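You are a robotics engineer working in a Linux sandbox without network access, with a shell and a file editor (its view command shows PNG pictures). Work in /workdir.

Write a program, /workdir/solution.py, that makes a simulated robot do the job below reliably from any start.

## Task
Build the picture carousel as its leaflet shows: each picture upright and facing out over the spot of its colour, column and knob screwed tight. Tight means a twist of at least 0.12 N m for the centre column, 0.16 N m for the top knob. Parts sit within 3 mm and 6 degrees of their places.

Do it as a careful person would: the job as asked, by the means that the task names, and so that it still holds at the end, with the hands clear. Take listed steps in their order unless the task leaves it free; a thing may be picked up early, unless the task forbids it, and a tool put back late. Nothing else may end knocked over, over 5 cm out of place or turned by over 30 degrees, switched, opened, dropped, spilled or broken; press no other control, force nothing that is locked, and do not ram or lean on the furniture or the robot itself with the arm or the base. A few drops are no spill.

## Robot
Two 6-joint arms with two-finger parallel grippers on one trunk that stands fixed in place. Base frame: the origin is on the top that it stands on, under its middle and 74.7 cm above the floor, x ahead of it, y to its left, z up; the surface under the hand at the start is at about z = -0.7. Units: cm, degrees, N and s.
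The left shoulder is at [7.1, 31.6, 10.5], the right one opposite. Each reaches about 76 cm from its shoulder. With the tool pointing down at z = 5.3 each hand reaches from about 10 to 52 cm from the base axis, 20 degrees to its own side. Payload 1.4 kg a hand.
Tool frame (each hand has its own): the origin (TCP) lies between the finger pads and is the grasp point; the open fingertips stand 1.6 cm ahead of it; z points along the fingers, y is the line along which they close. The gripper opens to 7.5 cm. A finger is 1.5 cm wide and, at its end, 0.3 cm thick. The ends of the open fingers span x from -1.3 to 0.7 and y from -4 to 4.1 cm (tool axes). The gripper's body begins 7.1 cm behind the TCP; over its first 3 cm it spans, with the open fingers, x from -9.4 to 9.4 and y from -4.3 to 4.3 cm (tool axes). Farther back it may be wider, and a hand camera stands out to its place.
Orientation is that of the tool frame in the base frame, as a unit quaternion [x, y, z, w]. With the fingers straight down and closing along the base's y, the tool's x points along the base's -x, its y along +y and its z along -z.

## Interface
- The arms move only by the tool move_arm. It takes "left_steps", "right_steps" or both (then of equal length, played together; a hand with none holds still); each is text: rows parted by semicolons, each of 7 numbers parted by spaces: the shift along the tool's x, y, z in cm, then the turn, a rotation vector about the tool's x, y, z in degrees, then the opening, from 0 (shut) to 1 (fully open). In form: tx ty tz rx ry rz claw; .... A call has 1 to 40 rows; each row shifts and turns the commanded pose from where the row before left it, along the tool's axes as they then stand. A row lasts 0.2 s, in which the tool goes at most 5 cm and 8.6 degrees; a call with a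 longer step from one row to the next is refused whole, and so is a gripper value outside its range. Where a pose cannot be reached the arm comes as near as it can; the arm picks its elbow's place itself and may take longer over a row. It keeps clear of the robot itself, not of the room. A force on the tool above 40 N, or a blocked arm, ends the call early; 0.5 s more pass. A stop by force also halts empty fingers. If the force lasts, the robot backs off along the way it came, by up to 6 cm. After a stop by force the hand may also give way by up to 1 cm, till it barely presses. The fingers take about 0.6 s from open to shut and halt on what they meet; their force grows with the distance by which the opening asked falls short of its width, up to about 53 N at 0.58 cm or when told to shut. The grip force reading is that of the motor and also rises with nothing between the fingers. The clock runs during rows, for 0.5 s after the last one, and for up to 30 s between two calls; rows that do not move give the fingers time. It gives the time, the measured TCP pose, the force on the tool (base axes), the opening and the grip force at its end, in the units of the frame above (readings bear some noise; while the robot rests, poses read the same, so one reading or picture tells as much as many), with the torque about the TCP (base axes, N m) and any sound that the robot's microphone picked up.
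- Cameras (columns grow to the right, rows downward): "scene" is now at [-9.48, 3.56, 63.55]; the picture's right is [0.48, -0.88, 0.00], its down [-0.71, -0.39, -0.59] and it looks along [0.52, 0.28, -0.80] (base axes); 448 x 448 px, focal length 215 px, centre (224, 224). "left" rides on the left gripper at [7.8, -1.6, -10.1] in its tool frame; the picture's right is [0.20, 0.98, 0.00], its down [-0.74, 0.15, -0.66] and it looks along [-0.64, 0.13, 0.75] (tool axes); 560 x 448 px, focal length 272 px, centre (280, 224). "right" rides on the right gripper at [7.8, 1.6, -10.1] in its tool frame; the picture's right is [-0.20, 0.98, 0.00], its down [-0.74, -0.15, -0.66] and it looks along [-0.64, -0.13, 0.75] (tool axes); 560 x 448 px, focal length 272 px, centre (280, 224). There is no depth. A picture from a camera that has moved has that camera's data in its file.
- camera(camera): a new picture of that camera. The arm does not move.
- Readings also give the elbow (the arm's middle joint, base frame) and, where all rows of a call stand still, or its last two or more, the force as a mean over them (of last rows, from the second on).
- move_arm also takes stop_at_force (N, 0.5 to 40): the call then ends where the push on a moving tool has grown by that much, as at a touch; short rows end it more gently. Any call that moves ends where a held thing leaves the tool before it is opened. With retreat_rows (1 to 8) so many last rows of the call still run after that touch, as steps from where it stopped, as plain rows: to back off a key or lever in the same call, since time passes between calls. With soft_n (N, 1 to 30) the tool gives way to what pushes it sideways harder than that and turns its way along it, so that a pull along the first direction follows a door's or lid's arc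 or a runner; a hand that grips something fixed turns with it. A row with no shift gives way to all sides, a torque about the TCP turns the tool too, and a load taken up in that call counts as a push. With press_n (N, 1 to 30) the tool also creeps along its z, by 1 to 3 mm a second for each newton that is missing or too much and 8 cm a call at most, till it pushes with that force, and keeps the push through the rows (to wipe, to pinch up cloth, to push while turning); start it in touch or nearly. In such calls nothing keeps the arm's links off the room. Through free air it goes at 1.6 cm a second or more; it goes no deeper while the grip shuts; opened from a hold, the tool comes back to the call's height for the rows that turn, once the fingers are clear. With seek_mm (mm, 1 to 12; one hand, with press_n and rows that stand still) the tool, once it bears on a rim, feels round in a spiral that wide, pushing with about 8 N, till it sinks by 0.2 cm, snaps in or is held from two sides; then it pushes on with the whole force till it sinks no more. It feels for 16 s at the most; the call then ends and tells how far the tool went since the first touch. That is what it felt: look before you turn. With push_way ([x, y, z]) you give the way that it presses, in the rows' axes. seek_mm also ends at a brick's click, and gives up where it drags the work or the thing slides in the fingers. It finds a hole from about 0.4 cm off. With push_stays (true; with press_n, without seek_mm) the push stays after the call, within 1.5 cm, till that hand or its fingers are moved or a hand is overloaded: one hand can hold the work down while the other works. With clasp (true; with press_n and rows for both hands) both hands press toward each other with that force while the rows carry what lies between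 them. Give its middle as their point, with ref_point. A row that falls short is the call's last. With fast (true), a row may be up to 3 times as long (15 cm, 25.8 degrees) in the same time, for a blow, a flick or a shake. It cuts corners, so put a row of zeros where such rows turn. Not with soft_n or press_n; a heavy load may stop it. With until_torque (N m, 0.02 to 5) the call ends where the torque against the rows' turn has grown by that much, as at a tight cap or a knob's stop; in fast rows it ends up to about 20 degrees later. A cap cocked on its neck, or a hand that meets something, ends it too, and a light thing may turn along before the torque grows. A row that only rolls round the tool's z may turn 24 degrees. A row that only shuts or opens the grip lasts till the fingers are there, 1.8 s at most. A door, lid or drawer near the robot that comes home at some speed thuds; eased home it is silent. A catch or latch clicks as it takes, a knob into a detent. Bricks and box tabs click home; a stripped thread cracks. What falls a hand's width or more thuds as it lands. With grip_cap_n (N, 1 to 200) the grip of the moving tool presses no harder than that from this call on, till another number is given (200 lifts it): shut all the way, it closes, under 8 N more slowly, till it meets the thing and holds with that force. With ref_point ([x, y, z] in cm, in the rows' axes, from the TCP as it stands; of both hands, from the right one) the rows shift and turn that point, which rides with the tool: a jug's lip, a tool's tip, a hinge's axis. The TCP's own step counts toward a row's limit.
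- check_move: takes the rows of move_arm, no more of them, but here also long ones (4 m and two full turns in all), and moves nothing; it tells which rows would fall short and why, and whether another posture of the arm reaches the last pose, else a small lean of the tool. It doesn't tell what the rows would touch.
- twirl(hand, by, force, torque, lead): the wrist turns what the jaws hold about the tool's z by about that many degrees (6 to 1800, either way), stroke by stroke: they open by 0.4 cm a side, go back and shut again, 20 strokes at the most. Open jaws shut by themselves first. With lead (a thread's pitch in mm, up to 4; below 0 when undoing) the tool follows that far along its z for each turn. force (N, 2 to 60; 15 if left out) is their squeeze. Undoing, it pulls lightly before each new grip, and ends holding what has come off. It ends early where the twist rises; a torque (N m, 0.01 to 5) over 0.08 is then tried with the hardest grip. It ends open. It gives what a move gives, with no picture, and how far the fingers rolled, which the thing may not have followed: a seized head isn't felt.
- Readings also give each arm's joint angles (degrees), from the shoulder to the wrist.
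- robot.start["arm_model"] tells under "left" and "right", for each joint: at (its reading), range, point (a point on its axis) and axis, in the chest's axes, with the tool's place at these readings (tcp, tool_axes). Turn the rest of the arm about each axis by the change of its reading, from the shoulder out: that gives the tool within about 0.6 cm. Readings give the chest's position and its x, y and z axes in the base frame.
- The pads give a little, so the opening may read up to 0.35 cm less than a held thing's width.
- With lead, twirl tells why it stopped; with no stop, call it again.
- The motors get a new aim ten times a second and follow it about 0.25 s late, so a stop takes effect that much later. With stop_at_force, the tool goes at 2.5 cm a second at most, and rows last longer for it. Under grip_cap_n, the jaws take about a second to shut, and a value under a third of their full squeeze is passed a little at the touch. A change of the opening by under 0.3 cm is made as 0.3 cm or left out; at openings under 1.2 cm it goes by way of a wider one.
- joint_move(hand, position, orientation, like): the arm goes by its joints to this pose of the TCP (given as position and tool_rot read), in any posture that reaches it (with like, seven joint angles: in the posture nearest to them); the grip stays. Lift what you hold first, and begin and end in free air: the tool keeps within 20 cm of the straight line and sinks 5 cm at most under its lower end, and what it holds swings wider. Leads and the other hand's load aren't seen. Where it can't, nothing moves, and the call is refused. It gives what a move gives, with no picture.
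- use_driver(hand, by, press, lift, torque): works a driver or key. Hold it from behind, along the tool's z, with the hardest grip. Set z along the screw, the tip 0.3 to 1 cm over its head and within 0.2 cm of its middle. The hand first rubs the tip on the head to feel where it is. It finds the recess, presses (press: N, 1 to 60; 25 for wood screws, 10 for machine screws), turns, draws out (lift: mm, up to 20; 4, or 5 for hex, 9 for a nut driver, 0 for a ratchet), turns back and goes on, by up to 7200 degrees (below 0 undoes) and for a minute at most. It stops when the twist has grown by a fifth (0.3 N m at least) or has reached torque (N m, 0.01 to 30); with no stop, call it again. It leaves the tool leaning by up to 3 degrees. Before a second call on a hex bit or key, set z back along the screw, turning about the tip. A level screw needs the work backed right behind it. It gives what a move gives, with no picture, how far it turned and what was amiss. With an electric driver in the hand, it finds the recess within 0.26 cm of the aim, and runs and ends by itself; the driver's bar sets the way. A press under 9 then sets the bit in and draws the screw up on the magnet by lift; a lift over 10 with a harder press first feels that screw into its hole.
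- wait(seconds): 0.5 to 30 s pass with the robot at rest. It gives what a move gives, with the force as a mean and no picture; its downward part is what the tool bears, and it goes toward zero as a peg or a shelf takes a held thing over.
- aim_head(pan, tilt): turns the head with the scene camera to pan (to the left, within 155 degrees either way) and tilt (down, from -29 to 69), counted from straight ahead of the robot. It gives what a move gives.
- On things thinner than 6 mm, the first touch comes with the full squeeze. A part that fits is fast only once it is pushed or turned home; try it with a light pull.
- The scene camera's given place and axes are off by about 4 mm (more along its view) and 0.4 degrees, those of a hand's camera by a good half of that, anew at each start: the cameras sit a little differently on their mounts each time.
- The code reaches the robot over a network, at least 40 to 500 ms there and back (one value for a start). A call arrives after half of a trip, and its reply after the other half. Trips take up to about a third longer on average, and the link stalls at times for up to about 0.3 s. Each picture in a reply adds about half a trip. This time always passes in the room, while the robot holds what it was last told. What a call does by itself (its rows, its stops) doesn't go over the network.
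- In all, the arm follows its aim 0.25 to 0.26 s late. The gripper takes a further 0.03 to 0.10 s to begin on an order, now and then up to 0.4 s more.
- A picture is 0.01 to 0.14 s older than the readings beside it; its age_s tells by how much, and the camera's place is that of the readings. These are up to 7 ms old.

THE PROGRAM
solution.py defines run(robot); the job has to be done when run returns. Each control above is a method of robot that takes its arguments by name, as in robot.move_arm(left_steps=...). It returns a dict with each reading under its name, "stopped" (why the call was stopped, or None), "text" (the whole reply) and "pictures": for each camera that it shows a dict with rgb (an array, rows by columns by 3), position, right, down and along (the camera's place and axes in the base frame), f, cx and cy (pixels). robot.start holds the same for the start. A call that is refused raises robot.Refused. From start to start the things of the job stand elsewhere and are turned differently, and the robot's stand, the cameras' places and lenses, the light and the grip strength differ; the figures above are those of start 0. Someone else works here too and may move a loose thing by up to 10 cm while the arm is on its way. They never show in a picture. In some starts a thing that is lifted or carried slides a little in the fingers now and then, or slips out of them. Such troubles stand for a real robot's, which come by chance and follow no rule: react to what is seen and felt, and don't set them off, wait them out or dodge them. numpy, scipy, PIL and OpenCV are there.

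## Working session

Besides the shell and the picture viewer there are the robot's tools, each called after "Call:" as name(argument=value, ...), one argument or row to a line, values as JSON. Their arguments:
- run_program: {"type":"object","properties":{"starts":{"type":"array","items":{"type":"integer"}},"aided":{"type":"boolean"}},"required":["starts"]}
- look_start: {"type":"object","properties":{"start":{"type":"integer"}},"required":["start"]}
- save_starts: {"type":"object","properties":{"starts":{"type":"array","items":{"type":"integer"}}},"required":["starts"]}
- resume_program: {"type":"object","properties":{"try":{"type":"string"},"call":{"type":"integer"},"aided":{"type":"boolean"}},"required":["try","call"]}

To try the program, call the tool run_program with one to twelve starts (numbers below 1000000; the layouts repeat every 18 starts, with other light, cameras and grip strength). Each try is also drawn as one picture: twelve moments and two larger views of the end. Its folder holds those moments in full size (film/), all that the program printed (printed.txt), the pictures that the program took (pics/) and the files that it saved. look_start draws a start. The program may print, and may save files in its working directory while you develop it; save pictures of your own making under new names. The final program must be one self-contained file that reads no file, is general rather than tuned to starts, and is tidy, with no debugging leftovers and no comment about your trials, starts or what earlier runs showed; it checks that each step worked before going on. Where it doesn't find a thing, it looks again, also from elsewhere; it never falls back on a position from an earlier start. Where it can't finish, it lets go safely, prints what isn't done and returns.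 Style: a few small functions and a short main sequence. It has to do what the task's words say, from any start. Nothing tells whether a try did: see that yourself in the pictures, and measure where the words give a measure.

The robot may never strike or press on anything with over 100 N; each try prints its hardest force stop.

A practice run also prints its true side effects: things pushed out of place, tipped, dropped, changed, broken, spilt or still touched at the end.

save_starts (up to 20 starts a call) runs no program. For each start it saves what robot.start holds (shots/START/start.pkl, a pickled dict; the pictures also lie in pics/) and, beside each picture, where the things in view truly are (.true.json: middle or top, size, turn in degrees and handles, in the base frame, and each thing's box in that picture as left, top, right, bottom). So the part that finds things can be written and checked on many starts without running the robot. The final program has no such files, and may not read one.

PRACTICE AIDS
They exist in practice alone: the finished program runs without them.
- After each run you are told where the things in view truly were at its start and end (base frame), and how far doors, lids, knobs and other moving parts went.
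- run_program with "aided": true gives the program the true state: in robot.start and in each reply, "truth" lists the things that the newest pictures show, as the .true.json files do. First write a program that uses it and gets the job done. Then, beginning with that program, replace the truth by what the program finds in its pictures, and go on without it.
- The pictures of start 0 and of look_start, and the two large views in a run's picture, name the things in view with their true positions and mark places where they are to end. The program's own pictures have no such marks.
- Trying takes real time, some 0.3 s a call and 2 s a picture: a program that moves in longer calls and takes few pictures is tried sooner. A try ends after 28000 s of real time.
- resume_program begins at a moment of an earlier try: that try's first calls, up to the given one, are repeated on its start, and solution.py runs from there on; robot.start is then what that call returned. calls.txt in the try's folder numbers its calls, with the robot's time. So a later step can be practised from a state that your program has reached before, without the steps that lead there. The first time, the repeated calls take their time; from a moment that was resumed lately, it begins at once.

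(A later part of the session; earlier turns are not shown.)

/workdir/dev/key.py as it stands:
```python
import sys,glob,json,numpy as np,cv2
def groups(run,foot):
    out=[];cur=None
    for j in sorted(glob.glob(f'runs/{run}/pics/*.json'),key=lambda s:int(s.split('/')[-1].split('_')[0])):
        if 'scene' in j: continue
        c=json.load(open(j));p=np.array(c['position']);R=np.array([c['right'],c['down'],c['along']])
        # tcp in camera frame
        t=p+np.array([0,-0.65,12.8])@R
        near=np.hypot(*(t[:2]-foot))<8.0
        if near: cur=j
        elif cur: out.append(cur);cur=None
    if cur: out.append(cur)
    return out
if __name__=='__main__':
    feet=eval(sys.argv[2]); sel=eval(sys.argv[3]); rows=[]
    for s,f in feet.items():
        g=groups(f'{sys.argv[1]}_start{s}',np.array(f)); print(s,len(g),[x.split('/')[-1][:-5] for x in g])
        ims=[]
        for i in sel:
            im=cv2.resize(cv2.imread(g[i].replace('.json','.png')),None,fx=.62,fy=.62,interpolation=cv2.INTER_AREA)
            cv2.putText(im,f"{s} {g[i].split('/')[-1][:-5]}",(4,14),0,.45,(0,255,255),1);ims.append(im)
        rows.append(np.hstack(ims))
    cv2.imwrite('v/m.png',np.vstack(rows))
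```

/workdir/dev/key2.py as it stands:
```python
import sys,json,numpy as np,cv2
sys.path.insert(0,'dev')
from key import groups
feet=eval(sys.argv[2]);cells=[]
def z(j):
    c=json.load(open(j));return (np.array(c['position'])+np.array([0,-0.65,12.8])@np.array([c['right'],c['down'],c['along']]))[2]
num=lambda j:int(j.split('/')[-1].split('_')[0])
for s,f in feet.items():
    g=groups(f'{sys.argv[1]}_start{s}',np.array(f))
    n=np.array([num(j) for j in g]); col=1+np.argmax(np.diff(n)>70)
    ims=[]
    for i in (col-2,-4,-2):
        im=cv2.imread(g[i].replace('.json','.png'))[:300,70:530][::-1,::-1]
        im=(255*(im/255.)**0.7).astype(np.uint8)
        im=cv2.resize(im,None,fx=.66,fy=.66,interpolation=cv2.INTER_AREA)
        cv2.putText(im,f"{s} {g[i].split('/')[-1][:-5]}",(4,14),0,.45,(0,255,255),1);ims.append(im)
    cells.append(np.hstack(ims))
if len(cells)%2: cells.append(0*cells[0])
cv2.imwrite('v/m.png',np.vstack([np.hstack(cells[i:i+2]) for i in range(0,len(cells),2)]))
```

Call:
run_program(
  starts=[600,601,602,603,604,605,606,607,608,609,610,611],
)

```text
start 600: the program ran to its end; ended at 1422 s after 979 calls; force stops 0; side effects: none; picture: runs/054_start600/film.png
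truly, at the start (base frame, cm): carousel foot middle [38.7, 10.0, 0.8], turned -147.0 degrees; nylon glide middle [43.8, -8.0, 0.3], turned 85.0 degrees; nylon glide middle [43.5, -11.6, 0.3], turned 85.0 degrees; nylon glide middle [43.2, -15.2, 0.3], turned 85.0 degrees; turntable middle [22.9, 31.0, 1.6], turned -166.0 degrees; grooved post middle [45.3, 31.8, 5.1], turned -65.0 degrees; grooved post middle [44.9, 27.0, 5.1], turned -65.0 degrees; grooved post middle [44.5, 22.2, 5.1], turned -65.0 degrees; grooved post middle [50.1, 31.4, 5.1], turned -65.0 degrees; grooved post middle [49.7, 26.6, 5.1], turned -65.0 degrees; grooved post middle [49.3, 21.8, 5.1], turned -65.0 degrees; small red picture middle [28.2, -16.2, 4.0], turned -95.0 degrees; small yellow picture middle [22.8, -6.9, 4.0], turned -95.0 degrees; small green picture middle [35.1, -7.9, 4.0], turned -95.0 degrees; small blue picture middle [22.0, -15.7, 4.0], turned -95.0 degrees; small orange picture middle [34.4, -16.7, 4.0], turned -95.0 degrees
truly, at the end (base frame, cm): turntable middle [38.7, 10.0, 3.8], turned 179.0 degrees; grooved post middle [42.2, 15.6, 7.6], turned 59.0 degrees; grooved post middle [35.6, 15.8, 7.6], turned 118.0 degrees; grooved post middle [32.1, 10.2, 7.6], turned 59.0 degrees; grooved post middle [35.3, 4.4, 7.6], turned 119.0 degrees; grooved post middle [45.3, 9.8, 7.6], turned -1.0 degrees; small red picture middle [33.7, 7.4, 7.7], turned -61.0 degrees; small orange picture middle [38.8, 15.7, 7.7], turned 178.0 degrees; small purple picture middle [33.8, 13.1, 7.7], turned -121.0 degrees; carousel roof middle [38.7, 10.0, 13.1], turned -1.0 degrees; brass collar middle [38.7, 10.0, 14.4], turned 34.0 degrees; top knob middle [38.7, 10.0, 15.9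], turned -28.0 degrees
The column is tight: the twist rose by 0.21 N m.
The knob is tight: the twist rose by 0.32 N m.
The carousel is built.

start 601: the program ran to its end; ended at 1864 s after 1141 calls; force stops 1, the hardest at 40 N; side effects: none; picture: runs/054_start601/film.png
truly, at the start (base frame, cm): carousel foot middle [23.2, -2.4, 0.7], turned 8.0 degrees; nylon glide middle [41.3, -10.5, 0.2], turned 81.0 degrees; nylon glide middle [40.7, -14.0, 0.2], turned 81.0 degrees; nylon glide middle [40.1, -17.6, 0.2], turned 81.0 degrees; turntable middle [24.8, 19.0, 1.5], turned 146.0 degrees; grooved post middle [44.7, 20.0, 5.0], turned -67.0 degrees; grooved post middle [44.2, 15.2, 5.0], turned -67.0 degrees; grooved post middle [43.6, 10.4, 5.0], turned -67.0 degrees; grooved post middle [49.5, 19.4, 5.0], turned -67.0 degrees; grooved post middle [49.0, 14.6, 5.0], turned -67.0 degrees; grooved post middle [48.4, 9.9, 5.0], turned -67.0 degrees; small red picture middle [26.1, -27.4, 3.9], turned -97.0 degrees; small yellow picture middle [20.9, -17.9, 3.9], turned -97.0 degrees; small green picture middle [33.2, -19.4, 3.9], turned -97.0 degrees; small blue picture middle [19.9, -26.7, 3.9], turned -97.0 degrees; small orange picture middle [32.2, -28.1, 3.9], turned -97.0 degrees
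truly, at the end (base frame, cm): turntable middle [23.2, -2.4, 3.7], turned 135.0 degrees; grooved post middle [25.0, 4.0, 7.5], turned -45.0 degrees; grooved post middle [29.6, -0.7, 7.5], turned 14.0 degrees; grooved post middle [18.6, 2.3, 7.5], turned 14.0 degrees; grooved post middle [27.8, -7.1, 7.5], turned -46.0 degrees; grooved post middle [16.8, -4.1, 7.5], turned 74.0 degrees; grooved post middle [21.4, -8.8, 7.5], turned 14.0 degrees; small red picture middle [17.7, -0.9, 7.6], turned -106.0 degrees; small yellow picture middle [19.1, -6.4, 7.6], turned -46.0 degrees; small orange picture middle [27.3, 1.7, 7.6], turned 134.0 degrees; carousel roof middle [23.2, -2.4, 13.0], turned -105.0 degrees; brass collar middle [23.2, -2.4, 14.3], turned 42.0 degrees; centre column middle [23.2, -2.4, 10.3], turned -89.0 degrees; top knob middle [23.2, -2.4, 15.8], turned -63.0 degrees
The column is tight: the twist rose by 0.20 N m.
Trying again, since the post does not go in.
Trying again, since the right arm was stopped.
The knob is tight: the twist rose by 0.25 N m.
The carousel is built.

start 602: the program ran to its end; ended at 1447 s after 950 calls; force stops 0; side effects: none; picture: runs/054_start602/film.png
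truly, at the start (base frame, cm): carousel foot middle [23.1, 11.8, 1.1], turned 70.0 degrees; nylon glide middle [37.7, -11.0, 0.6], turned 82.0 degrees; turntable middle [26.2, 34.6, 1.9], turned -80.0 degrees; grooved post middle [40.8, 34.9, 5.4], turned -65.0 degrees; grooved post middle [40.4, 30.2, 5.4], turned -65.0 degrees; grooved post middle [40.0, 25.4, 5.4], turned -65.0 degrees; grooved post middle [45.6, 34.5, 5.4], turned -65.0 degrees; grooved post middle [45.2, 29.7, 5.4], turned -65.0 degrees; grooved post middle [44.7, 25.0, 5.4], turned -65.0 degrees; small red picture middle [23.6, -13.0, 4.3], turned -95.0 degrees; small yellow picture middle [18.1, -3.7, 4.3], turned -95.0 degrees; small green picture middle [30.5, -4.7, 4.3], turned -95.0 degrees; small blue picture middle [17.4, -12.5, 4.3], turned -95.0 degrees; small orange picture middle [29.7, -13.5, 4.3], turned -95.0 degrees; small purple picture middle [24.3, -4.2, 4.3], turned -95.0 degrees; carousel roof middle [25.8, 59.2, 0.5], turned -65.0 degrees
truly, at the end (base frame, cm): turntable middle [23.2, 11.9, 4.1], turned -124.0 degrees; grooved post middle [26.9, 17.3, 7.9], turned -64.0 degrees; grooved post middle [29.8, 11.4, 7.9], turned -4.0 degrees; grooved post middle [16.6, 12.3, 7.9], turned -64.0 degrees; grooved post middle [19.5, 6.4, 7.9], turned -125.0 degrees; grooved post middle [20.3, 17.8, 7.9], turned -4.0 degrees; small blue picture middle [23.6, 17.5, 8.0], turned 176.0 degrees; small orange picture middle [18.5, 15.0, 8.0], turned -124.0 degrees; small purple picture middle [18.0, 9.4, 8.0], turned -64.0 degrees; carousel roof middle [23.2, 11.8, 13.4], turned 176.0 degrees; brass collar middle [23.1, 11.8, 14.7], turned 116.0 degrees; top knob middle [23.2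, 11.9, 16.2], turned -47.0 degrees
The column is tight: the twist rose by 0.24 N m.
The knob is tight: the twist rose by 0.29 N m.
The carousel is built.

start 603: the program ran to its end; ended at 2197 s after 1488 calls; force stops 0; side effects: none; picture: runs/054_start603/film.png
truly, at the start (base frame, cm): carousel foot middle [49.2, 28.6, 0.9], turned 44.0 degrees; nylon glide middle [49.1, 10.6, 0.4], turned 44.0 degrees; nylon glide middle [46.5, 8.1, 0.4], turned 44.0 degrees; turntable middle [36.5, 43.7, 1.7], turned 148.0 degrees; grooved post middle [68.9, 37.9, 5.2], turned -99.0 degrees; grooved post middle [65.8, 34.2, 5.2], turned -99.0 degrees; grooved post middle [75.6, 38.6, 5.2], turned -99.0 degrees; grooved post middle [72.6, 34.9, 5.2], turned -99.0 degrees; grooved post middle [69.5, 31.1, 5.2], turned -99.0 degrees; small red picture middle [30.6, 11.9, 4.1], turned -129.0 degrees; small yellow picture middle [31.4, 22.6, 4.1], turned -129.0 degrees; small green picture middle [41.0, 14.8, 4.1], turned -129.0 degrees; small blue picture middle [25.8, 15.8, 4.1], turned -129.0 degrees; small orange picture middle [35.4, 8.0, 4.1], turned -129.0 degrees; small purple picture middle [36.2, 18.7, 4.1], turned -129.0 degrees; carousel roof middle [65.9, 72.7, 0.3], turned 50.0 degrees
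truly, at the end (base frame, cm): turntable middle [49.3, 28.6, 4.0], turned 139.0 degrees; grooved post middle [43.1, 26.5, 7.7], turned -161.0 degrees; grooved post middle [44.3, 32.9, 7.7], turned 139.0 degrees; grooved post middle [48.1, 22.2, 7.7], turned 19.0 degrees; grooved post middle [50.5, 35.1, 7.7], turned -160.0 degrees; small red picture middle [43.7, 29.7, 7.8], turned -101.0 degrees; small yellow picture middle [45.5, 24.4, 7.8], turned -41.0 degrees; small purple picture middle [47.4, 34.0, 7.8], turned -160.0 degrees; carousel roof middle [49.3, 28.6, 13.2], turned 19.0 degrees; brass collar middle [49.3, 28.6, 14.5], turned 104.0 degrees; top knob middle [49.3, 28.6, 16.0], turned -23.0 degrees
The column is tight: the twist rose by 0.28 N m.
Trying again, since the post does not go in.
The knob is tight: the twist rose by 0.26 N m.
The carousel is built.

start 604: the program ran to its end; ended at 1968 s after 959 calls; force stops 0; side effects: none; picture: runs/054_start604/film.png
truly, at the start (base frame, cm): carousel foot middle [19.8, -3.1, 1.0], turned -66.0 degrees; nylon glide middle [45.4, -14.7, 0.4], turned 86.0 degrees; nylon glide middle [45.1, -18.3, 0.4], turned 86.0 degrees; nylon glide middle [44.9, -21.9, 0.4], turned 86.0 degrees; turntable middle [29.0, 19.2, 1.7], turned 13.0 degrees; grooved post middle [44.7, 22.1, 5.3], turned -60.0 degrees; grooved post middle [44.6, 17.3, 5.3], turned -60.0 degrees; grooved post middle [44.6, 12.5, 5.3], turned -60.0 degrees; grooved post middle [49.5, 22.0, 5.3], turned -60.0 degrees; grooved post middle [49.4, 17.2, 5.3], turned -60.0 degrees; grooved post middle [49.4, 12.4, 5.3], turned -60.0 degrees; small red picture middle [31.2, -27.0, 4.2], turned -90.0 degrees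; small yellow picture middle [25.1, -18.2, 4.2], turned -90.0 degrees; small green picture middle [37.5, -18.3, 4.2], turned -90.0 degrees; small blue picture middle [25.0, -27.0, 4.2], turned -90.0 degrees; small orange picture middle [37.4, -27.1, 4.2], turned -90.0 degrees
truly, at the end (base frame, cm): turntable middle [19.8, -3.0, 4.0], turned 130.0 degrees; grooved post middle [13.3, -4.1, 7.7], turned -170.0 degrees; grooved post middle [17.5, -9.2, 7.7], turned 130.0 degrees; grooved post middle [15.6, 2.1, 7.7], turned 129.0 degrees; grooved post middle [22.1, 3.2, 7.7], turned 70.0 degrees; grooved post middle [26.3, -1.9, 7.7], turned 130.0 degrees; small red picture middle [14.4, -1.1, 7.9], turned -110.0 degrees; small yellow picture middle [15.4, -6.7, 7.9], turned -50.0 degrees; small purple picture middle [18.9, 2.6, 7.9], turned -170.0 degrees; carousel roof middle [19.8, -3.1, 13.3], turned -50.0 degrees; brass collar middle [19.8, -3.1, 14.6], turned 46.0 degrees; centre column middle [19.8, -3.0, 10.6], turned -5.0 degrees; top knob middle [19.8, -3.0, 16.1], turned -51.0 degrees
The column is tight: the twist rose by 0.24 N m.
The knob is tight: the twist rose by 0.29 N m.
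The carousel is built.

start 605: the program ran to its end; ended at 1408 s after 872 calls; force stops 0; side effects: none; picture: runs/054_start605/film.png
truly, at the start (base frame, cm): carousel foot middle [33.2, 38.9, 0.7], turned 100.0 degrees; turntable middle [12.8, 53.4, 1.5], turned 122.0 degrees; grooved post middle [41.9, 63.0, 5.0], turned -58.0 degrees; grooved post middle [42.1, 58.2, 5.0], turned -58.0 degrees; grooved post middle [42.2, 53.4, 5.0], turned -58.0 degrees; grooved post middle [46.7, 63.2, 5.0], turned -58.0 degrees; grooved post middle [46.9, 58.4, 5.0], turned -58.0 degrees; grooved post middle [47.0, 53.6, 5.0], turned -58.0 degrees; small red picture middle [30.6, 13.4, 4.0], turned -88.0 degrees; small yellow picture middle [24.1, 21.9, 4.0], turned -88.0 degrees; small green picture middle [36.5, 22.4, 4.0], turned -88.0 degrees; small blue picture middle [24.4, 13.1, 4.0], turned -88.0 degrees; small orange picture middle [36.8, 13.6, 4.0], turned -88.0 degrees; small purple picture middle [30.3, 22.2, 4.0], turned -88.0 degrees; carousel roof middle [16.9, 77.5, 0.2], turned -93.0 degrees; centre column middle [46.8, 70.1, 4.4], turned -120.0 degrees
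truly, at the end (base frame, cm): turntable middle [33.2, 39.0, 3.8], turned -148.0 degrees; grooved post middle [27.3, 42.1, 7.5], turned 152.0 degrees; grooved post middle [27.6, 35.5, 7.5], turned -148.0 degrees; grooved post middle [33.4, 32.4, 7.5], turned 152.0 degrees; grooved post middle [32.9, 45.6, 7.5], turned -149.0 degrees; grooved post middle [38.8, 42.5, 7.5], turned 152.0 degrees; small red picture middle [30.5, 34.0, 7.6], turned -28.0 degrees; small orange picture middle [30.1, 43.8, 7.6], turned -148.0 degrees; small purple picture middle [27.4, 38.8, 7.6], turned -88.0 degrees; carousel roof middle [33.2, 39.0, 13.0], turned 93.0 degrees; brass collar middle [33.2, 39.0, 14.4], turned 29.0 degrees; top knob middle [33.2, 39.0, 15.8], turned -71.0 degrees
The column is tight: the twist rose by 0.22 N m.
The knob is tight: the twist rose by 0.32 N m.
The carousel is built.

start 606: the simulator could not run this start; take another

start 607: the program ran to its end; ended at 1645 s after 985 calls; force stops 0; side effects: none; picture: runs/054_start607/film.png
truly, at the start (base frame, cm): carousel foot middle [28.6, 7.5, 1.4], turned 36.0 degrees; nylon glide middle [46.9, -8.6, 0.9], turned 84.0 degrees; nylon glide middle [46.5, -12.2, 0.9], turned 84.0 degrees; nylon glide middle [46.1, -15.7, 0.9], turned 84.0 degrees; turntable middle [29.5, 27.1, 2.2], turned -96.0 degrees; grooved post middle [47.2, 31.1, 5.7], turned -64.0 degrees; grooved post middle [46.9, 26.4, 5.7], turned -64.0 degrees; grooved post middle [46.6, 21.6, 5.7], turned -64.0 degrees; grooved post middle [52.0, 30.8, 5.7], turned -64.0 degrees; grooved post middle [51.7, 26.0, 5.7], turned -64.0 degrees; grooved post middle [51.4, 21.2, 5.7], turned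 -64.0 degrees; small red picture middle [30.8, -17.1, 4.6], turned -94.0 degrees; small yellow picture middle [25.3, -7.9, 4.6], turned -94.0 degrees; small green picture middle [37.6, -8.7, 4.6], turned -94.0 degrees; small blue picture middle [24.7, -16.6, 4.6], turned -94.0 degrees; small orange picture middle [37.0, -17.5, 4.6], turned -94.0 degrees
truly, at the end (base frame, cm): turntable middle [28.7, 7.5, 4.4], turned 156.0 degrees; grooved post middle [34.8, 4.8, 8.1], turned -24.0 degrees; grooved post middle [34.0, 11.4, 8.1], turned -85.0 degrees; grooved post middle [28.0, 14.1, 8.1], turned -24.0 degrees; grooved post middle [22.7, 10.2, 8.1], turned -84.0 degrees; grooved post middle [29.4, 0.9, 8.1], turned -85.0 degrees; grooved post middle [23.4, 3.6, 8.1], turned -24.0 degrees; small red picture middle [23.1, 7.0, 8.3], turned -84.0 degrees; carousel roof middle [28.7, 7.5, 13.7], turned -84.0 degrees; brass collar middle [28.7, 7.5, 15.0], turned 47.0 degrees; top knob middle [28.7, 7.5, 16.5], turned -125.0 degrees
The column is tight: the twist rose by 0.27 N m.
The knob is tight: the twist rose by 0.34 N m.
The carousel is built.

start 608: the program ran to its end; ended at 2495 s after 1350 calls; force stops 0; side effects: none; picture: runs/054_start608/film.png
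truly, at the start (base frame, cm): carousel foot middle [22.2, -20.5, 0.9], turned -7.0 degrees; nylon glide middle [47.1, -31.0, 0.4], turned 86.0 degrees; nylon glide middle [46.8, -34.6, 0.4], turned 86.0 degrees; nylon glide middle [46.5, -38.2, 0.4], turned 86.0 degrees; turntable middle [22.1, -0.3, 1.7], turned -90.0 degrees; grooved post middle [42.0, 6.1, 5.2], turned -55.0 degrees; grooved post middle [42.3, 1.4, 5.2], turned -55.0 degrees; grooved post middle [42.7, -3.4, 5.2], turned -55.0 degrees; grooved post middle [46.7, 6.5, 5.2], turned -55.0 degrees; grooved post middle [47.1, 1.7, 5.2], turned -55.0 degrees; grooved post middle [47.5, -3.0, 5.2], turned -55.0 degrees; small red picture middle [32.9, -44.0, 4.1], turned -85.0 degrees; small yellow picture middle [26.0, -35.7, 4.1], turned -85.0 degrees; small green picture middle [38.3, -34.7, 4.1], turned -85.0 degrees; small orange picture middle [39.0, -43.5, 4.1], turned -85.0 degrees; small purple picture middle [32.1, -35.2, 4.1], turned -85.0 degrees
truly, at the end (base frame, cm): turntable middle [22.2, -20.5, 4.0], turned -62.0 degrees; grooved post middle [28.8, -20.7, 7.7], turned -1.0 degrees; grooved post middle [25.4, -26.3, 7.7], turned -61.0 degrees; grooved post middle [18.8, -26.1, 7.7], turned -122.0 degrees; grooved post middle [25.7, -14.8, 7.7], turned -62.0 degrees; grooved post middle [19.1, -14.7, 7.7], turned -1.0 degrees; grooved post middle [15.6, -20.3, 7.7], turned -62.0 degrees; small red picture middle [27.1, -23.4, 7.8], turned 59.0 degrees; small yellow picture middle [27.2, -17.8, 7.8], turned 118.0 degrees; small green picture middle [22.5, -14.7, 7.8], turned 178.0 degrees; small blue picture middle [17.4, -17.5, 7.8], turned -122.0 degrees; small orange picture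 middle [17.3, -23.2, 7.8], turned -62.0 degrees; small purple picture middle [22.1, -26.2, 7.8], turned -1.0 degrees; carousel roof middle [22.2, -20.5, 13.2], turned 178.0 degrees; centre column middle [22.2, -20.5, 10.5], turned -68.0 degrees; top knob middle [22.2, -20.5, 16.0], turned 22.0 degrees
The column is tight: the twist rose by 0.25 N m.
Trying again, since the post does not go in.
Trying again, since the post does not go in.
Trying again, since the right arm was stopped.
The knob is tight: the twist rose by 0.29 N m.
The carousel is built.

start 609: the program ran to its end; ended at 1619 s after 1035 calls; force stops 0; side effects: none; picture: runs/054_start609/film.png
truly, at the start (base frame, cm): carousel foot middle [16.0, 11.7, 1.2], turned -99.0 degrees; turntable middle [25.6, 30.6, 2.0], turned -98.0 degrees; grooved post middle [39.3, 34.5, 5.5], turned -62.0 degrees; grooved post middle [39.1, 29.7, 5.5], turned -62.0 degrees; grooved post middle [39.0, 24.9, 5.5], turned -62.0 degrees; grooved post middle [44.1, 34.4, 5.5], turned -62.0 degrees; grooved post middle [43.9, 29.6, 5.5], turned -62.0 degrees; grooved post middle [43.7, 24.8, 5.5], turned -62.0 degrees; small red picture middle [24.5, -14.2, 4.5], turned -92.0 degrees; small yellow picture middle [18.6, -5.2, 4.5], turned -92.0 degrees; small green picture middle [31.0, -5.6, 4.5], turned -92.0 degrees; small blue picture middle [18.3, -14.0, 4.5], turned -92.0 degrees; small orange picture middle [30.7, -14.4, 4.5], turned -92.0 degrees; small purple picture middle [24.8, -5.4, 4.5], turned -92.0 degrees; carousel roof middle [12.3, 52.9, 0.7], turned -114.0 degrees; brass collar middle [40.2, -9.6, 0.6], turned 90.0 degrees
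truly, at the end (base frame, cm): turntable middle [16.0, 11.8, 4.3], turned -150.0 degrees; grooved post middle [21.7, 15.1, 8.0], turned -90.0 degrees; grooved post middle [21.7, 8.5, 8.0], turned -150.0 degrees; grooved post middle [16.0, 5.1, 8.0], turned -89.0 degrees; grooved post middle [10.3, 15.0, 8.0], turned -89.0 degrees; grooved post middle [10.3, 8.4, 8.0], turned -151.0 degrees; grooved post middle [16.0, 18.3, 8.0], turned -29.0 degrees; small red picture middle [13.2, 6.8, 8.1], turned -30.0 degrees; small blue picture middle [18.9, 16.6, 8.1], turned 150.0 degrees; small purple picture middle [10.4, 11.7, 8.1], turned -90.0 degrees; carousel roof middle [16.0, 11.8, 13.5], turned 90.0 degrees; brass collar middle [16.1, 11.7, 14.9], turned 60.0 degrees; top knob middle [16.0, 11.8, 16.3], turned -31.0 degrees
The column is tight: the twist rose by 0.24 N m.
The knob is tight: the twist rose by 0.28 N m.
The carousel is built.

start 610: the program ran to its end; ended at 1634 s after 994 calls; force stops 0; side effects: none; picture: runs/054_start610/film.png
truly, at the start (base frame, cm): carousel foot middle [26.0, -6.4, 1.1], turned 144.0 degrees; nylon glide middle [42.6, -14.1, 0.6], turned 105.0 degrees; nylon glide middle [43.5, -17.6, 0.6], turned 105.0 degrees; nylon glide middle [44.4, -21.1, 0.6], turned 105.0 degrees; turntable middle [16.8, 14.5, 1.9], turned 32.0 degrees; grooved post middle [39.2, 22.5, 5.4], turned -54.0 degrees; grooved post middle [39.7, 17.8, 5.4], turned -54.0 degrees; grooved post middle [40.2, 13.0, 5.4], turned -54.0 degrees; grooved post middle [44.0, 23.0, 5.4], turned -54.0 degrees; grooved post middle [44.5, 18.3, 5.4], turned -54.0 degrees; grooved post middle [45.0, 13.5, 5.4], turned -54.0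 degrees; small red picture middle [31.2, -27.7, 4.3], turned -84.0 degrees; small yellow picture middle [24.1, -19.6, 4.3], turned -84.0 degrees; small green picture middle [36.5, -18.3, 4.3], turned -84.0 degrees; small blue picture middle [25.0, -28.4, 4.3], turned -84.0 degrees; small orange picture middle [37.3, -27.1, 4.3], turned -84.0 degrees
truly, at the end (base frame, cm): turntable middle [26.0, -6.5, 4.1], turned 121.0 degrees; grooved post middle [29.2, -0.7, 7.9], turned -59.0 degrees; grooved post middle [32.6, -6.3, 7.8], turned 1.0 degrees; grooved post middle [22.6, -0.8, 7.9], turned 1.0 degrees; grooved post middle [19.4, -6.6, 7.9], turned 61.0 degrees; grooved post middle [22.8, -12.3, 7.9], turned 2.0 degrees; small red picture middle [21.0, -3.8, 8.0], turned -119.0 degrees; small yellow picture middle [21.1, -9.4, 8.0], turned -59.0 degrees; small orange picture middle [30.9, -3.5, 8.0], turned 121.0 degrees; carousel roof middle [26.0, -6.5, 13.4], turned 61.0 degrees; brass collar middle [26.0, -6.5, 14.7], turned 74.0 degrees; centre column middle [26.0, -6.5, 10.7], turned -23.0 degrees; top knob middle [26.0, -6.5, 16.2], turned -42.0 degrees
Trying again, since the glide is not where it was.
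The column is tight: the twist rose by 0.18 N m.
The knob is tight: the twist rose by 0.35 N m.
The carousel is built.

start 611: the program ran to its end; ended at 1731 s after 962 calls; force stops 0; side effects: none; picture: runs/054_start611/film.png
truly, at the start (base frame, cm): carousel foot middle [33.2, -4.3, 0.9], turned 5.0 degrees; nylon glide middle [44.6, -18.6, 0.4], turned 91.0 degrees; nylon glide middle [44.7, -22.2, 0.4], turned 91.0 degrees; nylon glide middle [44.7, -25.8, 0.4], turned 91.0 degrees; turntable middle [14.8, 14.6, 1.7], turned -8.0 degrees; grooved post middle [44.0, 21.0, 5.2], turned -61.0 degrees; grooved post middle [43.9, 16.2, 5.2], turned -61.0 degrees; grooved post middle [43.9, 11.4, 5.2], turned -61.0 degrees; grooved post middle [48.8, 21.0, 5.2], turned -61.0 degrees; grooved post middle [48.7, 16.2, 5.2], turned -61.0 degrees; grooved post middle [48.7, 11.4, 5.2], turned -61.0 degrees; small red picture middle [30.1, -28.0, 4.1], turned -91.0 degrees; small yellow picture middle [24.1, -19.1, 4.1], turned -91.0 degrees; small green picture middle [36.5, -19.2, 4.1], turned -91.0 degrees; small blue picture middle [24.0, -27.9, 4.1], turned -91.0 degrees; small orange picture middle [36.3, -28.0, 4.1], turned -91.0 degrees
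truly, at the end (base frame, cm): turntable middle [33.2, -4.2, 4.0], turned 166.0 degrees; grooved post middle [28.6, -9.0, 7.7], turned -134.0 degrees; grooved post middle [37.8, 0.5, 7.7], turned -74.0 degrees; grooved post middle [26.8, -2.6, 7.7], turned -74.0 degrees; grooved post middle [31.4, 2.1, 7.7], turned -135.0 degrees; small red picture middle [27.7, -5.8, 7.8], turned -74.0 degrees; small orange picture middle [34.6, 1.3, 7.8], turned 165.0 degrees; small purple picture middle [29.2, -0.3, 7.8], turned -134.0 degrees; carousel roof middle [33.2, -4.2, 13.2], turned 46.0 degrees; centre column middle [33.2, -4.2, 10.5], turned 38.0 degrees; top knob middle [33.2, -4.2, 16.0], turned 25.0 degrees
The column is tight: the twist rose by 0.29 N m.
The knob is tight: the twist rose by 0.26 N m.
The carousel is built.
```

```bash
cd /workdir && cmp solution.py dev/final_054.py && echo same && wc -l solution.py && ls runs | tail -15 && python3 dev/key2.py 054 "{600:(38.7,10),601:(23.2,-2.4),602:(23.1,11.8),603:(49.2,28.6),604:(19.8,-3.1),605:(33.2,38.9),607:(28.6,7.5),608:(22.2,-20.5),609:(16,11.7),610:(26,-6.4),611:(33.2,-4.3)}"
```

```text
same
1799 solution.py
053_start508
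053_start509
053_start513
053_start550
054_start600
054_start601
054_start602
054_start603
054_start604
054_start605
054_start607
054_start608
054_start609
054_start610
054_start611
```

```bash
cd /workdir && for s in 601 608 610 603; do echo == $s; cat runs/054_start$s/printed.txt; ls runs/054_start$s; ls runs/054_start$s/pics | grep scene.png | tr '\n' ' '; echo; done; cat dev/seq.py; cat dev/key2.py
```

```text
== 601
The column is tight: the twist rose by 0.20 N m.
Trying again, since the post does not go in.
Trying again, since the right arm was stopped.
The knob is tight: the twist rose by 0.25 N m.
The carousel is built.
calls.txt
film
film.png
pics
printed.txt
solution.py
000_scene.png 006_scene.png 007_scene.png 008_scene.png 1102_scene.png 559_scene.png 
== 608
The column is tight: the twist rose by 0.25 N m.
Trying again, since the post does not go in.
Trying again, since the post does not go in.
Trying again, since the right arm was stopped.
The knob is tight: the twist rose by 0.29 N m.
The carousel is built.
calls.txt
film
film.png
pics
printed.txt
solution.py
000_scene.png 006_scene.png 007_scene.png 008_scene.png 1256_scene.png 667_scene.png 802_scene.png 
== 610
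Trying again, since the glide is not where it was.
The column is tight: the twist rose by 0.18 N m.
The knob is tight: the twist rose by 0.35 N m.
The carousel is built.
calls.txt
film
film.png
pics
printed.txt
solution.py
000_scene.png 006_scene.png 007_scene.png 008_scene.png 123_scene.png 
== 603
The column is tight: the twist rose by 0.28 N m.
Trying again, since the post does not go in.
The knob is tight: the twist rose by 0.26 N m.
The carousel is built.
calls.txt
film
film.png
pics
printed.txt
solution.py
000_scene.png 006_scene.png 007_scene.png 008_scene.png 835_scene.png 
import sys,glob,json,numpy as np,cv2
run,A_,B_=sys.argv[1],int(sys.argv[2]),int(sys.argv[3]);cols=int(sys.argv[4]) if len(sys.argv)>4 else 5;sc=float(sys.argv[5]) if len(sys.argv)>5 else .62
exec(''.join(open(f).read() for f in sorted(glob.glob('src/[a-e]_*.py'))))
num=lambda j:int(j.split('/')[-1].split('_')[0]);ims=[]
for j in sorted(glob.glob(f'runs/{run}/pics/*.json'),key=num):
    if A_<=num(j)<=B_:
        c=json.load(open(j));name=j.split('_')[-1][:-5]
        if name!='scene':
            P=camera_pose(c)@inv(to_pose(MOUNTS[name]));s=1 if name=='left' else -1
            print(num(j),name,P[:3,3].round(1),inverse(s,shift(-6,-30*s)@P).round(0))
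        im=cv2.resize(cv2.imread(j[:-4]+'png'),(int(560*sc),int(448*sc)),interpolation=cv2.INTER_AREA)
        if name!='scene': im=im[::-1,::-1].copy()
        cv2.putText(im,f'{num(j)} {name}',(4,14),0,.45,(0,255,255),1);ims.append(im)
while len(ims)%cols: ims.append(0*ims[0])
cv2.imwrite('v/m.png',np.vstack([np.hstack(ims[i:i+cols]) for i in range(0,len(ims),cols)]))
import sys,json,numpy as np,cv2
sys.path.insert(0,'dev')
from key import groups
feet=eval(sys.argv[2]);cells=[]
def z(j):
    c=json.load(open(j));return (np.array(c['position'])+np.array([0,-0.65,12.8])@np.array([c['right'],c['down'],c['along']]))[2]
num=lambda j:int(j.split('/')[-1].split('_')[0])
for s,f in feet.items():
    g=groups(f'{sys.argv[1]}_start{s}',np.array(f))
    n=np.array([num(j) for j in g]); col=1+np.argmax(np.diff(n)>70)
    ims=[]
    for i in (col-2,-4,-2):
        im=cv2.imread(g[i].replace('.json','.png'))[:300,70:530][::-1,::-1]
        im=(255*(im/255.)**0.7).astype(np.uint8)
        im=cv2.resize(im,None,fx=.66,fy=.66,interpolation=cv2.INTER_AREA)
        cv2.putText(im,f"{s} {g[i].split('/')[-1][:-5]}",(4,14),0,.45,(0,255,255),1);ims.append(im)
    cells.append(np.hstack(ims))
if len(cells)%2: cells.append(0*cells[0])
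cv2.imwrite('v/m.png',np.vstack([np.hstack(cells[i:i+2]) for i in range(0,len(cells),2)]))
```

View /workdir/v/m.png

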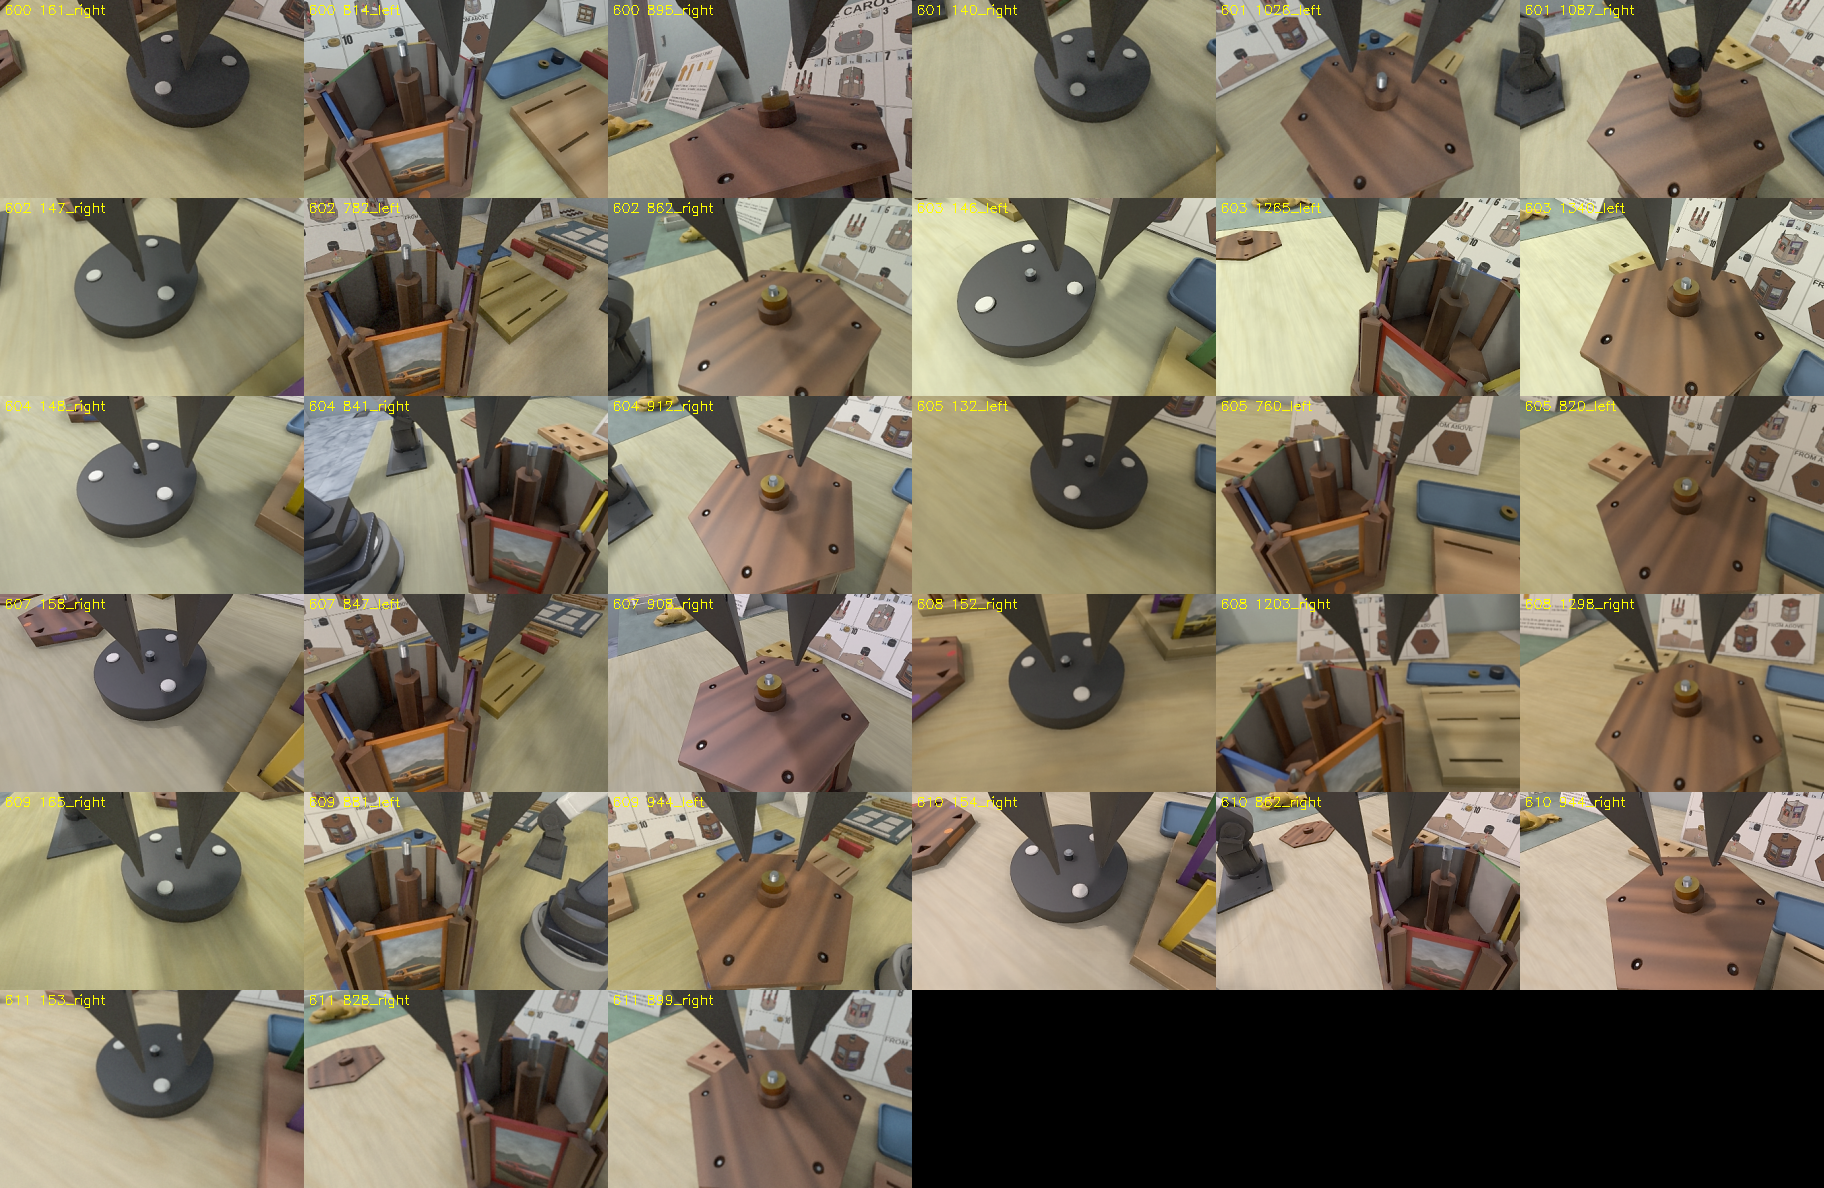

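```bash
cd /workdir && python3 dev/seq.py 054_start608 1195 1275 6 0.55 | head -100
```

```text
1197 right [ 23.5 -26.3  15.4] [ 12. -25. 116.  73.  88.  -6.]
1203 right [ 22.5 -26.5  16. ] [ 11. -34. 121.  70.  88.  -6.]
1206 right [21.3 18.8  5.9] [ 72.  49.  51.  61.  85. -12.]
1211 right [22.1 18.6  4. ] [ 71.  51.  50.  61.  86. -11.]
1214 right [22.  18.3  2. ] [ 71.  54.  50.  61.  86. -11.]
1217 right [22.  18.   3.8] [ 71.  54.  45.  66.  86. -11.]
1220 right [ 20.4 -22.3  20.7] [ 30. -33. 109.  79.  95.  12.]
1221 right [ 20.4 -22.3  20.7] [ 30. -33. 109.  79.  95.  12.]
1226 right [ 22.  -21.5  18.8] [ 29. -26. 110.  77.  93.  10.]
1236 right [ 21.3 -21.9  18.1] [ 28. -33. 116.  72.  93.   9.]
1239 right [ 46.5 -41.9   5. ] [-16.  29.  84.  51.  91.   4.]
1241 right [ 46.5 -41.4   3.6] [-16.  32.  84.  51.  91.   4.]
1246 right [ 46.  -41.2   1.3] [-16.  35.  83.  51.  91.   4.]
1249 right [ 45.8 -41.1   2.5] [-16.  35.  80.  55.  91.   4.]
1259 right [ 34.3 -31.3  12.3] [-3.  8. 96. 72. 90.  0.]
1261 right [ 47.3 -40.8   5. ] [-15.  31.  81.  52.  90.   1.]
1265 right [ 47.3 -40.2   3.2] [-14.  34.  81.  52.  91.   1.]
1268 right [ 46.9 -40.1   1.4] [-14.  36.  81.  52.  91.   1.]
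1271 right [ 46.5 -40.    2.5] [-14.  36.  79.  56.  91.   1.]
1274 right [ 20.9 -22.   20.4] [ 28. -28. 107.  80.  88.  -6.]
1275 right [ 20.9 -22.   20.4] [ 28. -28. 107.  80.  88.  -6.]
```

```bash
cd /workdir && head -5 runs/054_start608/calls.txt; grep -n -i -E "stop|left the|leaves|thud" runs/054_start608/calls.txt | tail -20 | cut -c1-260; echo; grep -n -i -E "stop|left the|leaves|thud" runs/054_start601/calls.txt | tail -10 | cut -c1-260
```

```text
1 1.9 s move_arm
2 3.5 s joint_move
3 5.6 s move_arm
4 7.2 s joint_move
5 7.5 s camera
```

View /workdir/v/m.png

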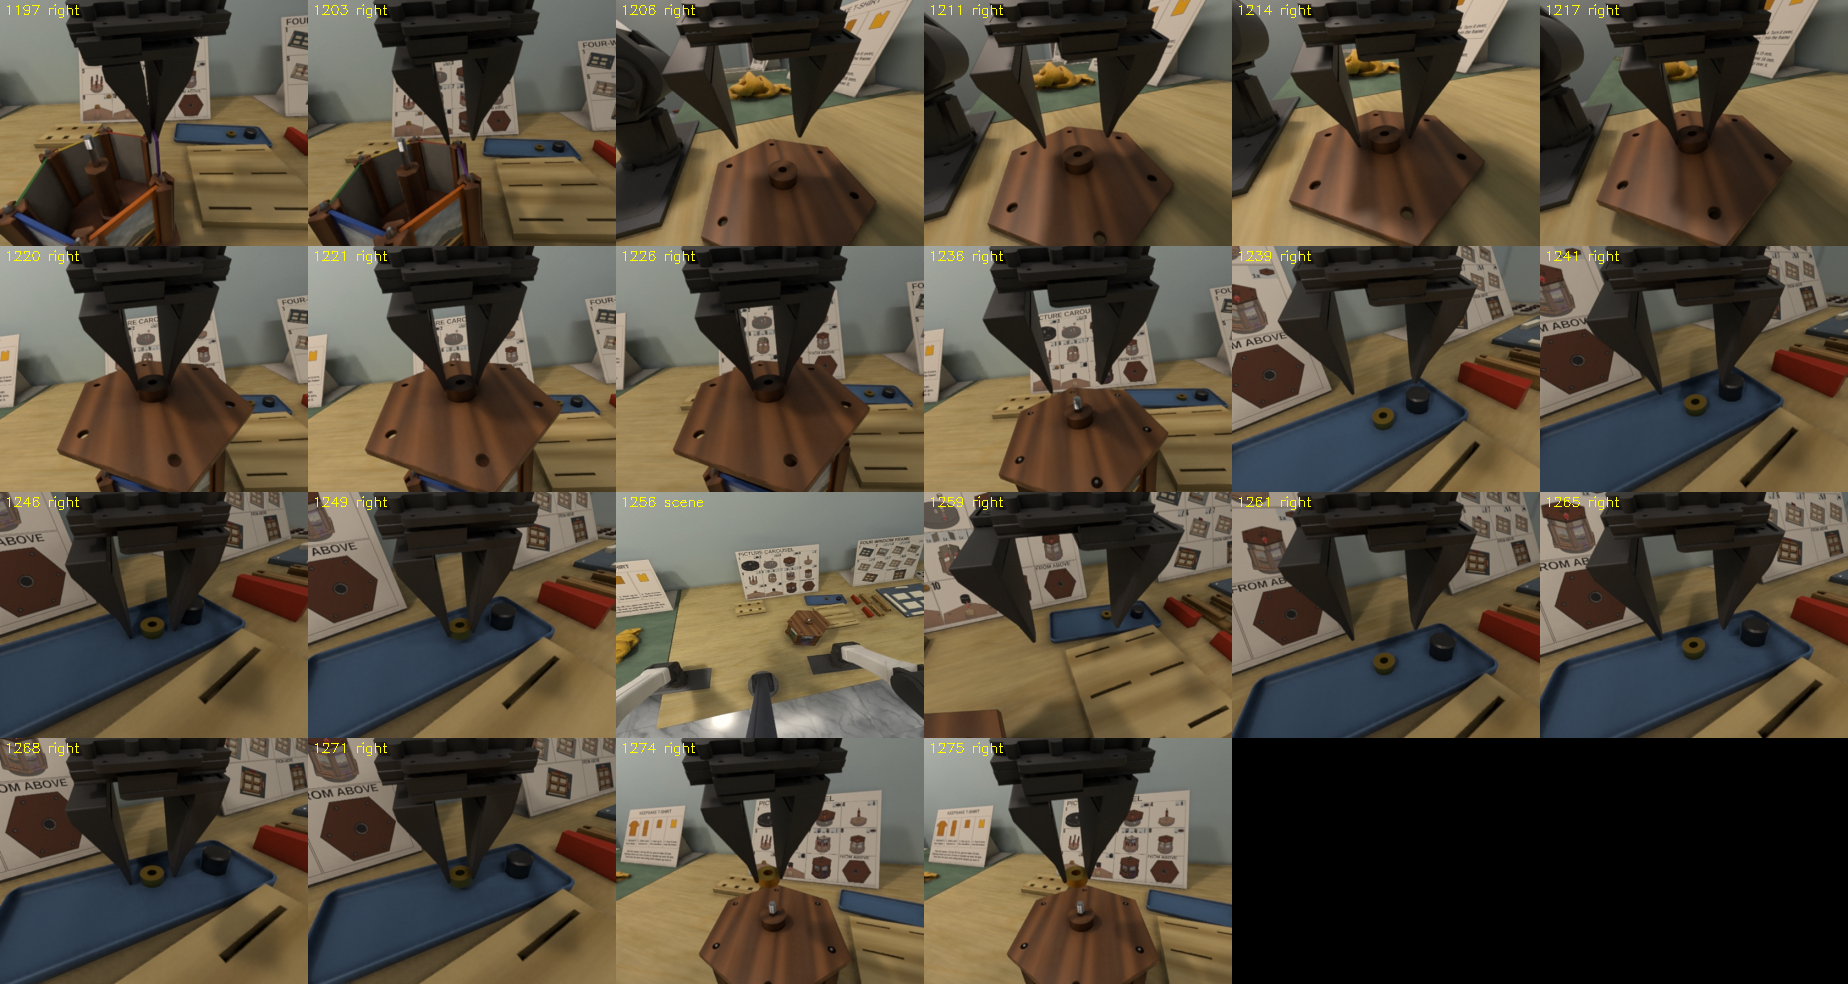

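```bash
cd /workdir && python3 dev/seq.py 054_start601 980 1200 7 0.47 | head -100; sed -n '1080,1106p' runs/054_start601/calls.txt
```

```text
982 left [16.4 -6.  22.5] [74.  9. 73. 69. 91.  3.]
987 left [16.2 -5.3 22. ] [74.  7. 78. 66. 92.  5.]
992 left [16.4 -5.6 16.2] [74.  6. 91. 56. 92.  5.]
999 left [16.2 -5.3 17.2] [74.  3. 94. 53. 92.  5.]
1002 left [30.6 41.2  6. ] [-24. -11. 130.  37.  92.  10.]
1004 left [30.4 40.8  4.2] [-24.  -7. 130.  37.  92.   9.]
1007 left [29.7 40.5  1.8] [-24.  -2. 131.  37.  92.   9.]
1010 left [29.3 40.3  3.4] [-24.  -3. 128.  42.  92.   9.]
1013 left [21.6 -3.3 21.4] [65. 16. 65. 79. 89. -3.]
1014 left [21.6 -3.3 21.4] [65. 16. 65. 79. 89. -3.]
1017 left [21.9 -3.7 19.5] [65. 19. 65. 78. 89. -2.]
1026 left [21.8 -3.5 18.5] [65. 18. 70. 76. 90. -3.]
1032 right [ 39.7 -20.5   5.3] [ 15.  11. 109.  41.  87.  -4.]
1035 right [ 39.5 -20.8   3.8] [ 15.  14. 109.  41.  87.  -6.]
1039 right [ 38.9 -20.7   1.6] [ 15.  17. 109.  41.  87.  -6.]
1042 right [ 38.7 -20.8   3. ] [ 15.  17. 106.  45.  87.  -6.]
1045 right [21.7 -2.2 20.3] [59.  6. 80. 76. 86. -6.]
1046 right [21.7 -2.2 20.3] [59.  6. 80. 76. 86. -6.]
1050 right [22.2 -1.6 18.4] [59.  9. 80. 76. 86. -8.]
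1055 right [22.1 -1.6 18.8] [59.  9. 79. 76. 86. -8.]
1061 right [22.  -1.7 18.7] [59.  9. 80. 76. 87. -2.]
1064 right [22.1 -1.4 16.4] [59. 13. 80. 76. 87. -3.]
1069 right [22.  -2.1 19.3] [59.  8. 79. 77. 87. -6.]
1072 right [ 39.2 -25.7   6.5] [  6.   1. 118.  34.  89.   3.]
1074 right [ 38.9 -25.2   5.2] [  7.   3. 118.  34.  89.   3.]
1077 right [ 38.2 -25.3   2.1] [  7.   9. 119.  34.  89.   3.]
1080 right [ 37.8 -25.3   3.6] [  7.   8. 116.  39.  89.   3.]
1083 right [21.5 -2.3 20.5] [59.  1. 86. 71. 86. -5.]
1084 right [21.5 -2.3 20.5] [59.  1. 86. 71. 86. -5.]
1087 right [22.2 -1.7 18.6] [59.  5. 85. 71. 86. -8.]
1105 right [ 39.3 -25.3   5.9] [  7.   2. 119.  33.  89.   2.]
1109 right [ 39.  -25.2   5.1] [  8.   3. 119.  33.  89.   3.]
1112 right [ 38.3 -25.3   2.1] [  8.   9. 119.  33.  89.   3.]
1115 right [ 38.1 -25.3   3.9] [  8.   7. 117.  38.  89.   3.]
1118 right [21.7 -2.1 20.7] [59.  1. 85. 70. 86. -5.]
1119 right [21.7 -2.1 20.7] [59.  1. 85. 70. 86. -5.]
1122 right [22.1 -1.8 18.7] [59.  4. 86. 70. 87. -3.]
1127 right [21.8 -1.2 17.7] [ 60.  10.  80.  84. 103.  80.]
1138 right [21.8 -1.4 18.4] [ 60.   9.  80.  84. 103.  80.]
1198 right [22. -1. 17.] [ 59.  12.  81.  85. 101.  86.]
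1080 1739.2 s move_arm
1081 1743.4 s move_arm
1082 1744.7 s move_arm
1083 1746.0 s move_arm
1084 1748.6 s move_arm
1085 1749.9 s move_arm
1086 1753.8 s move_arm
1087 1755.3 s move_arm
1088 1756.7 s move_arm
1089 1759.2 s move_arm
1090 1760.5 s move_arm
1091 1764.4 s move_arm
1092 1765.8 s move_arm
1093 1767.2 s move_arm
1094 1769.8 s move_arm
1095 1771.2 s move_arm
1096 1775.1 s move_arm
1097 1776.4 s move_arm
1098 1777.7 s move_arm
1099 1780.3 s move_arm
1100 1781.6 s move_arm
1101 1785.5 s move_arm
1102 1786.8 s move_arm
1103 1788.2 s move_arm
1104 1790.7 s move_arm
1105 1792.0 s move_arm
1106 1795.9 s move_arm
```

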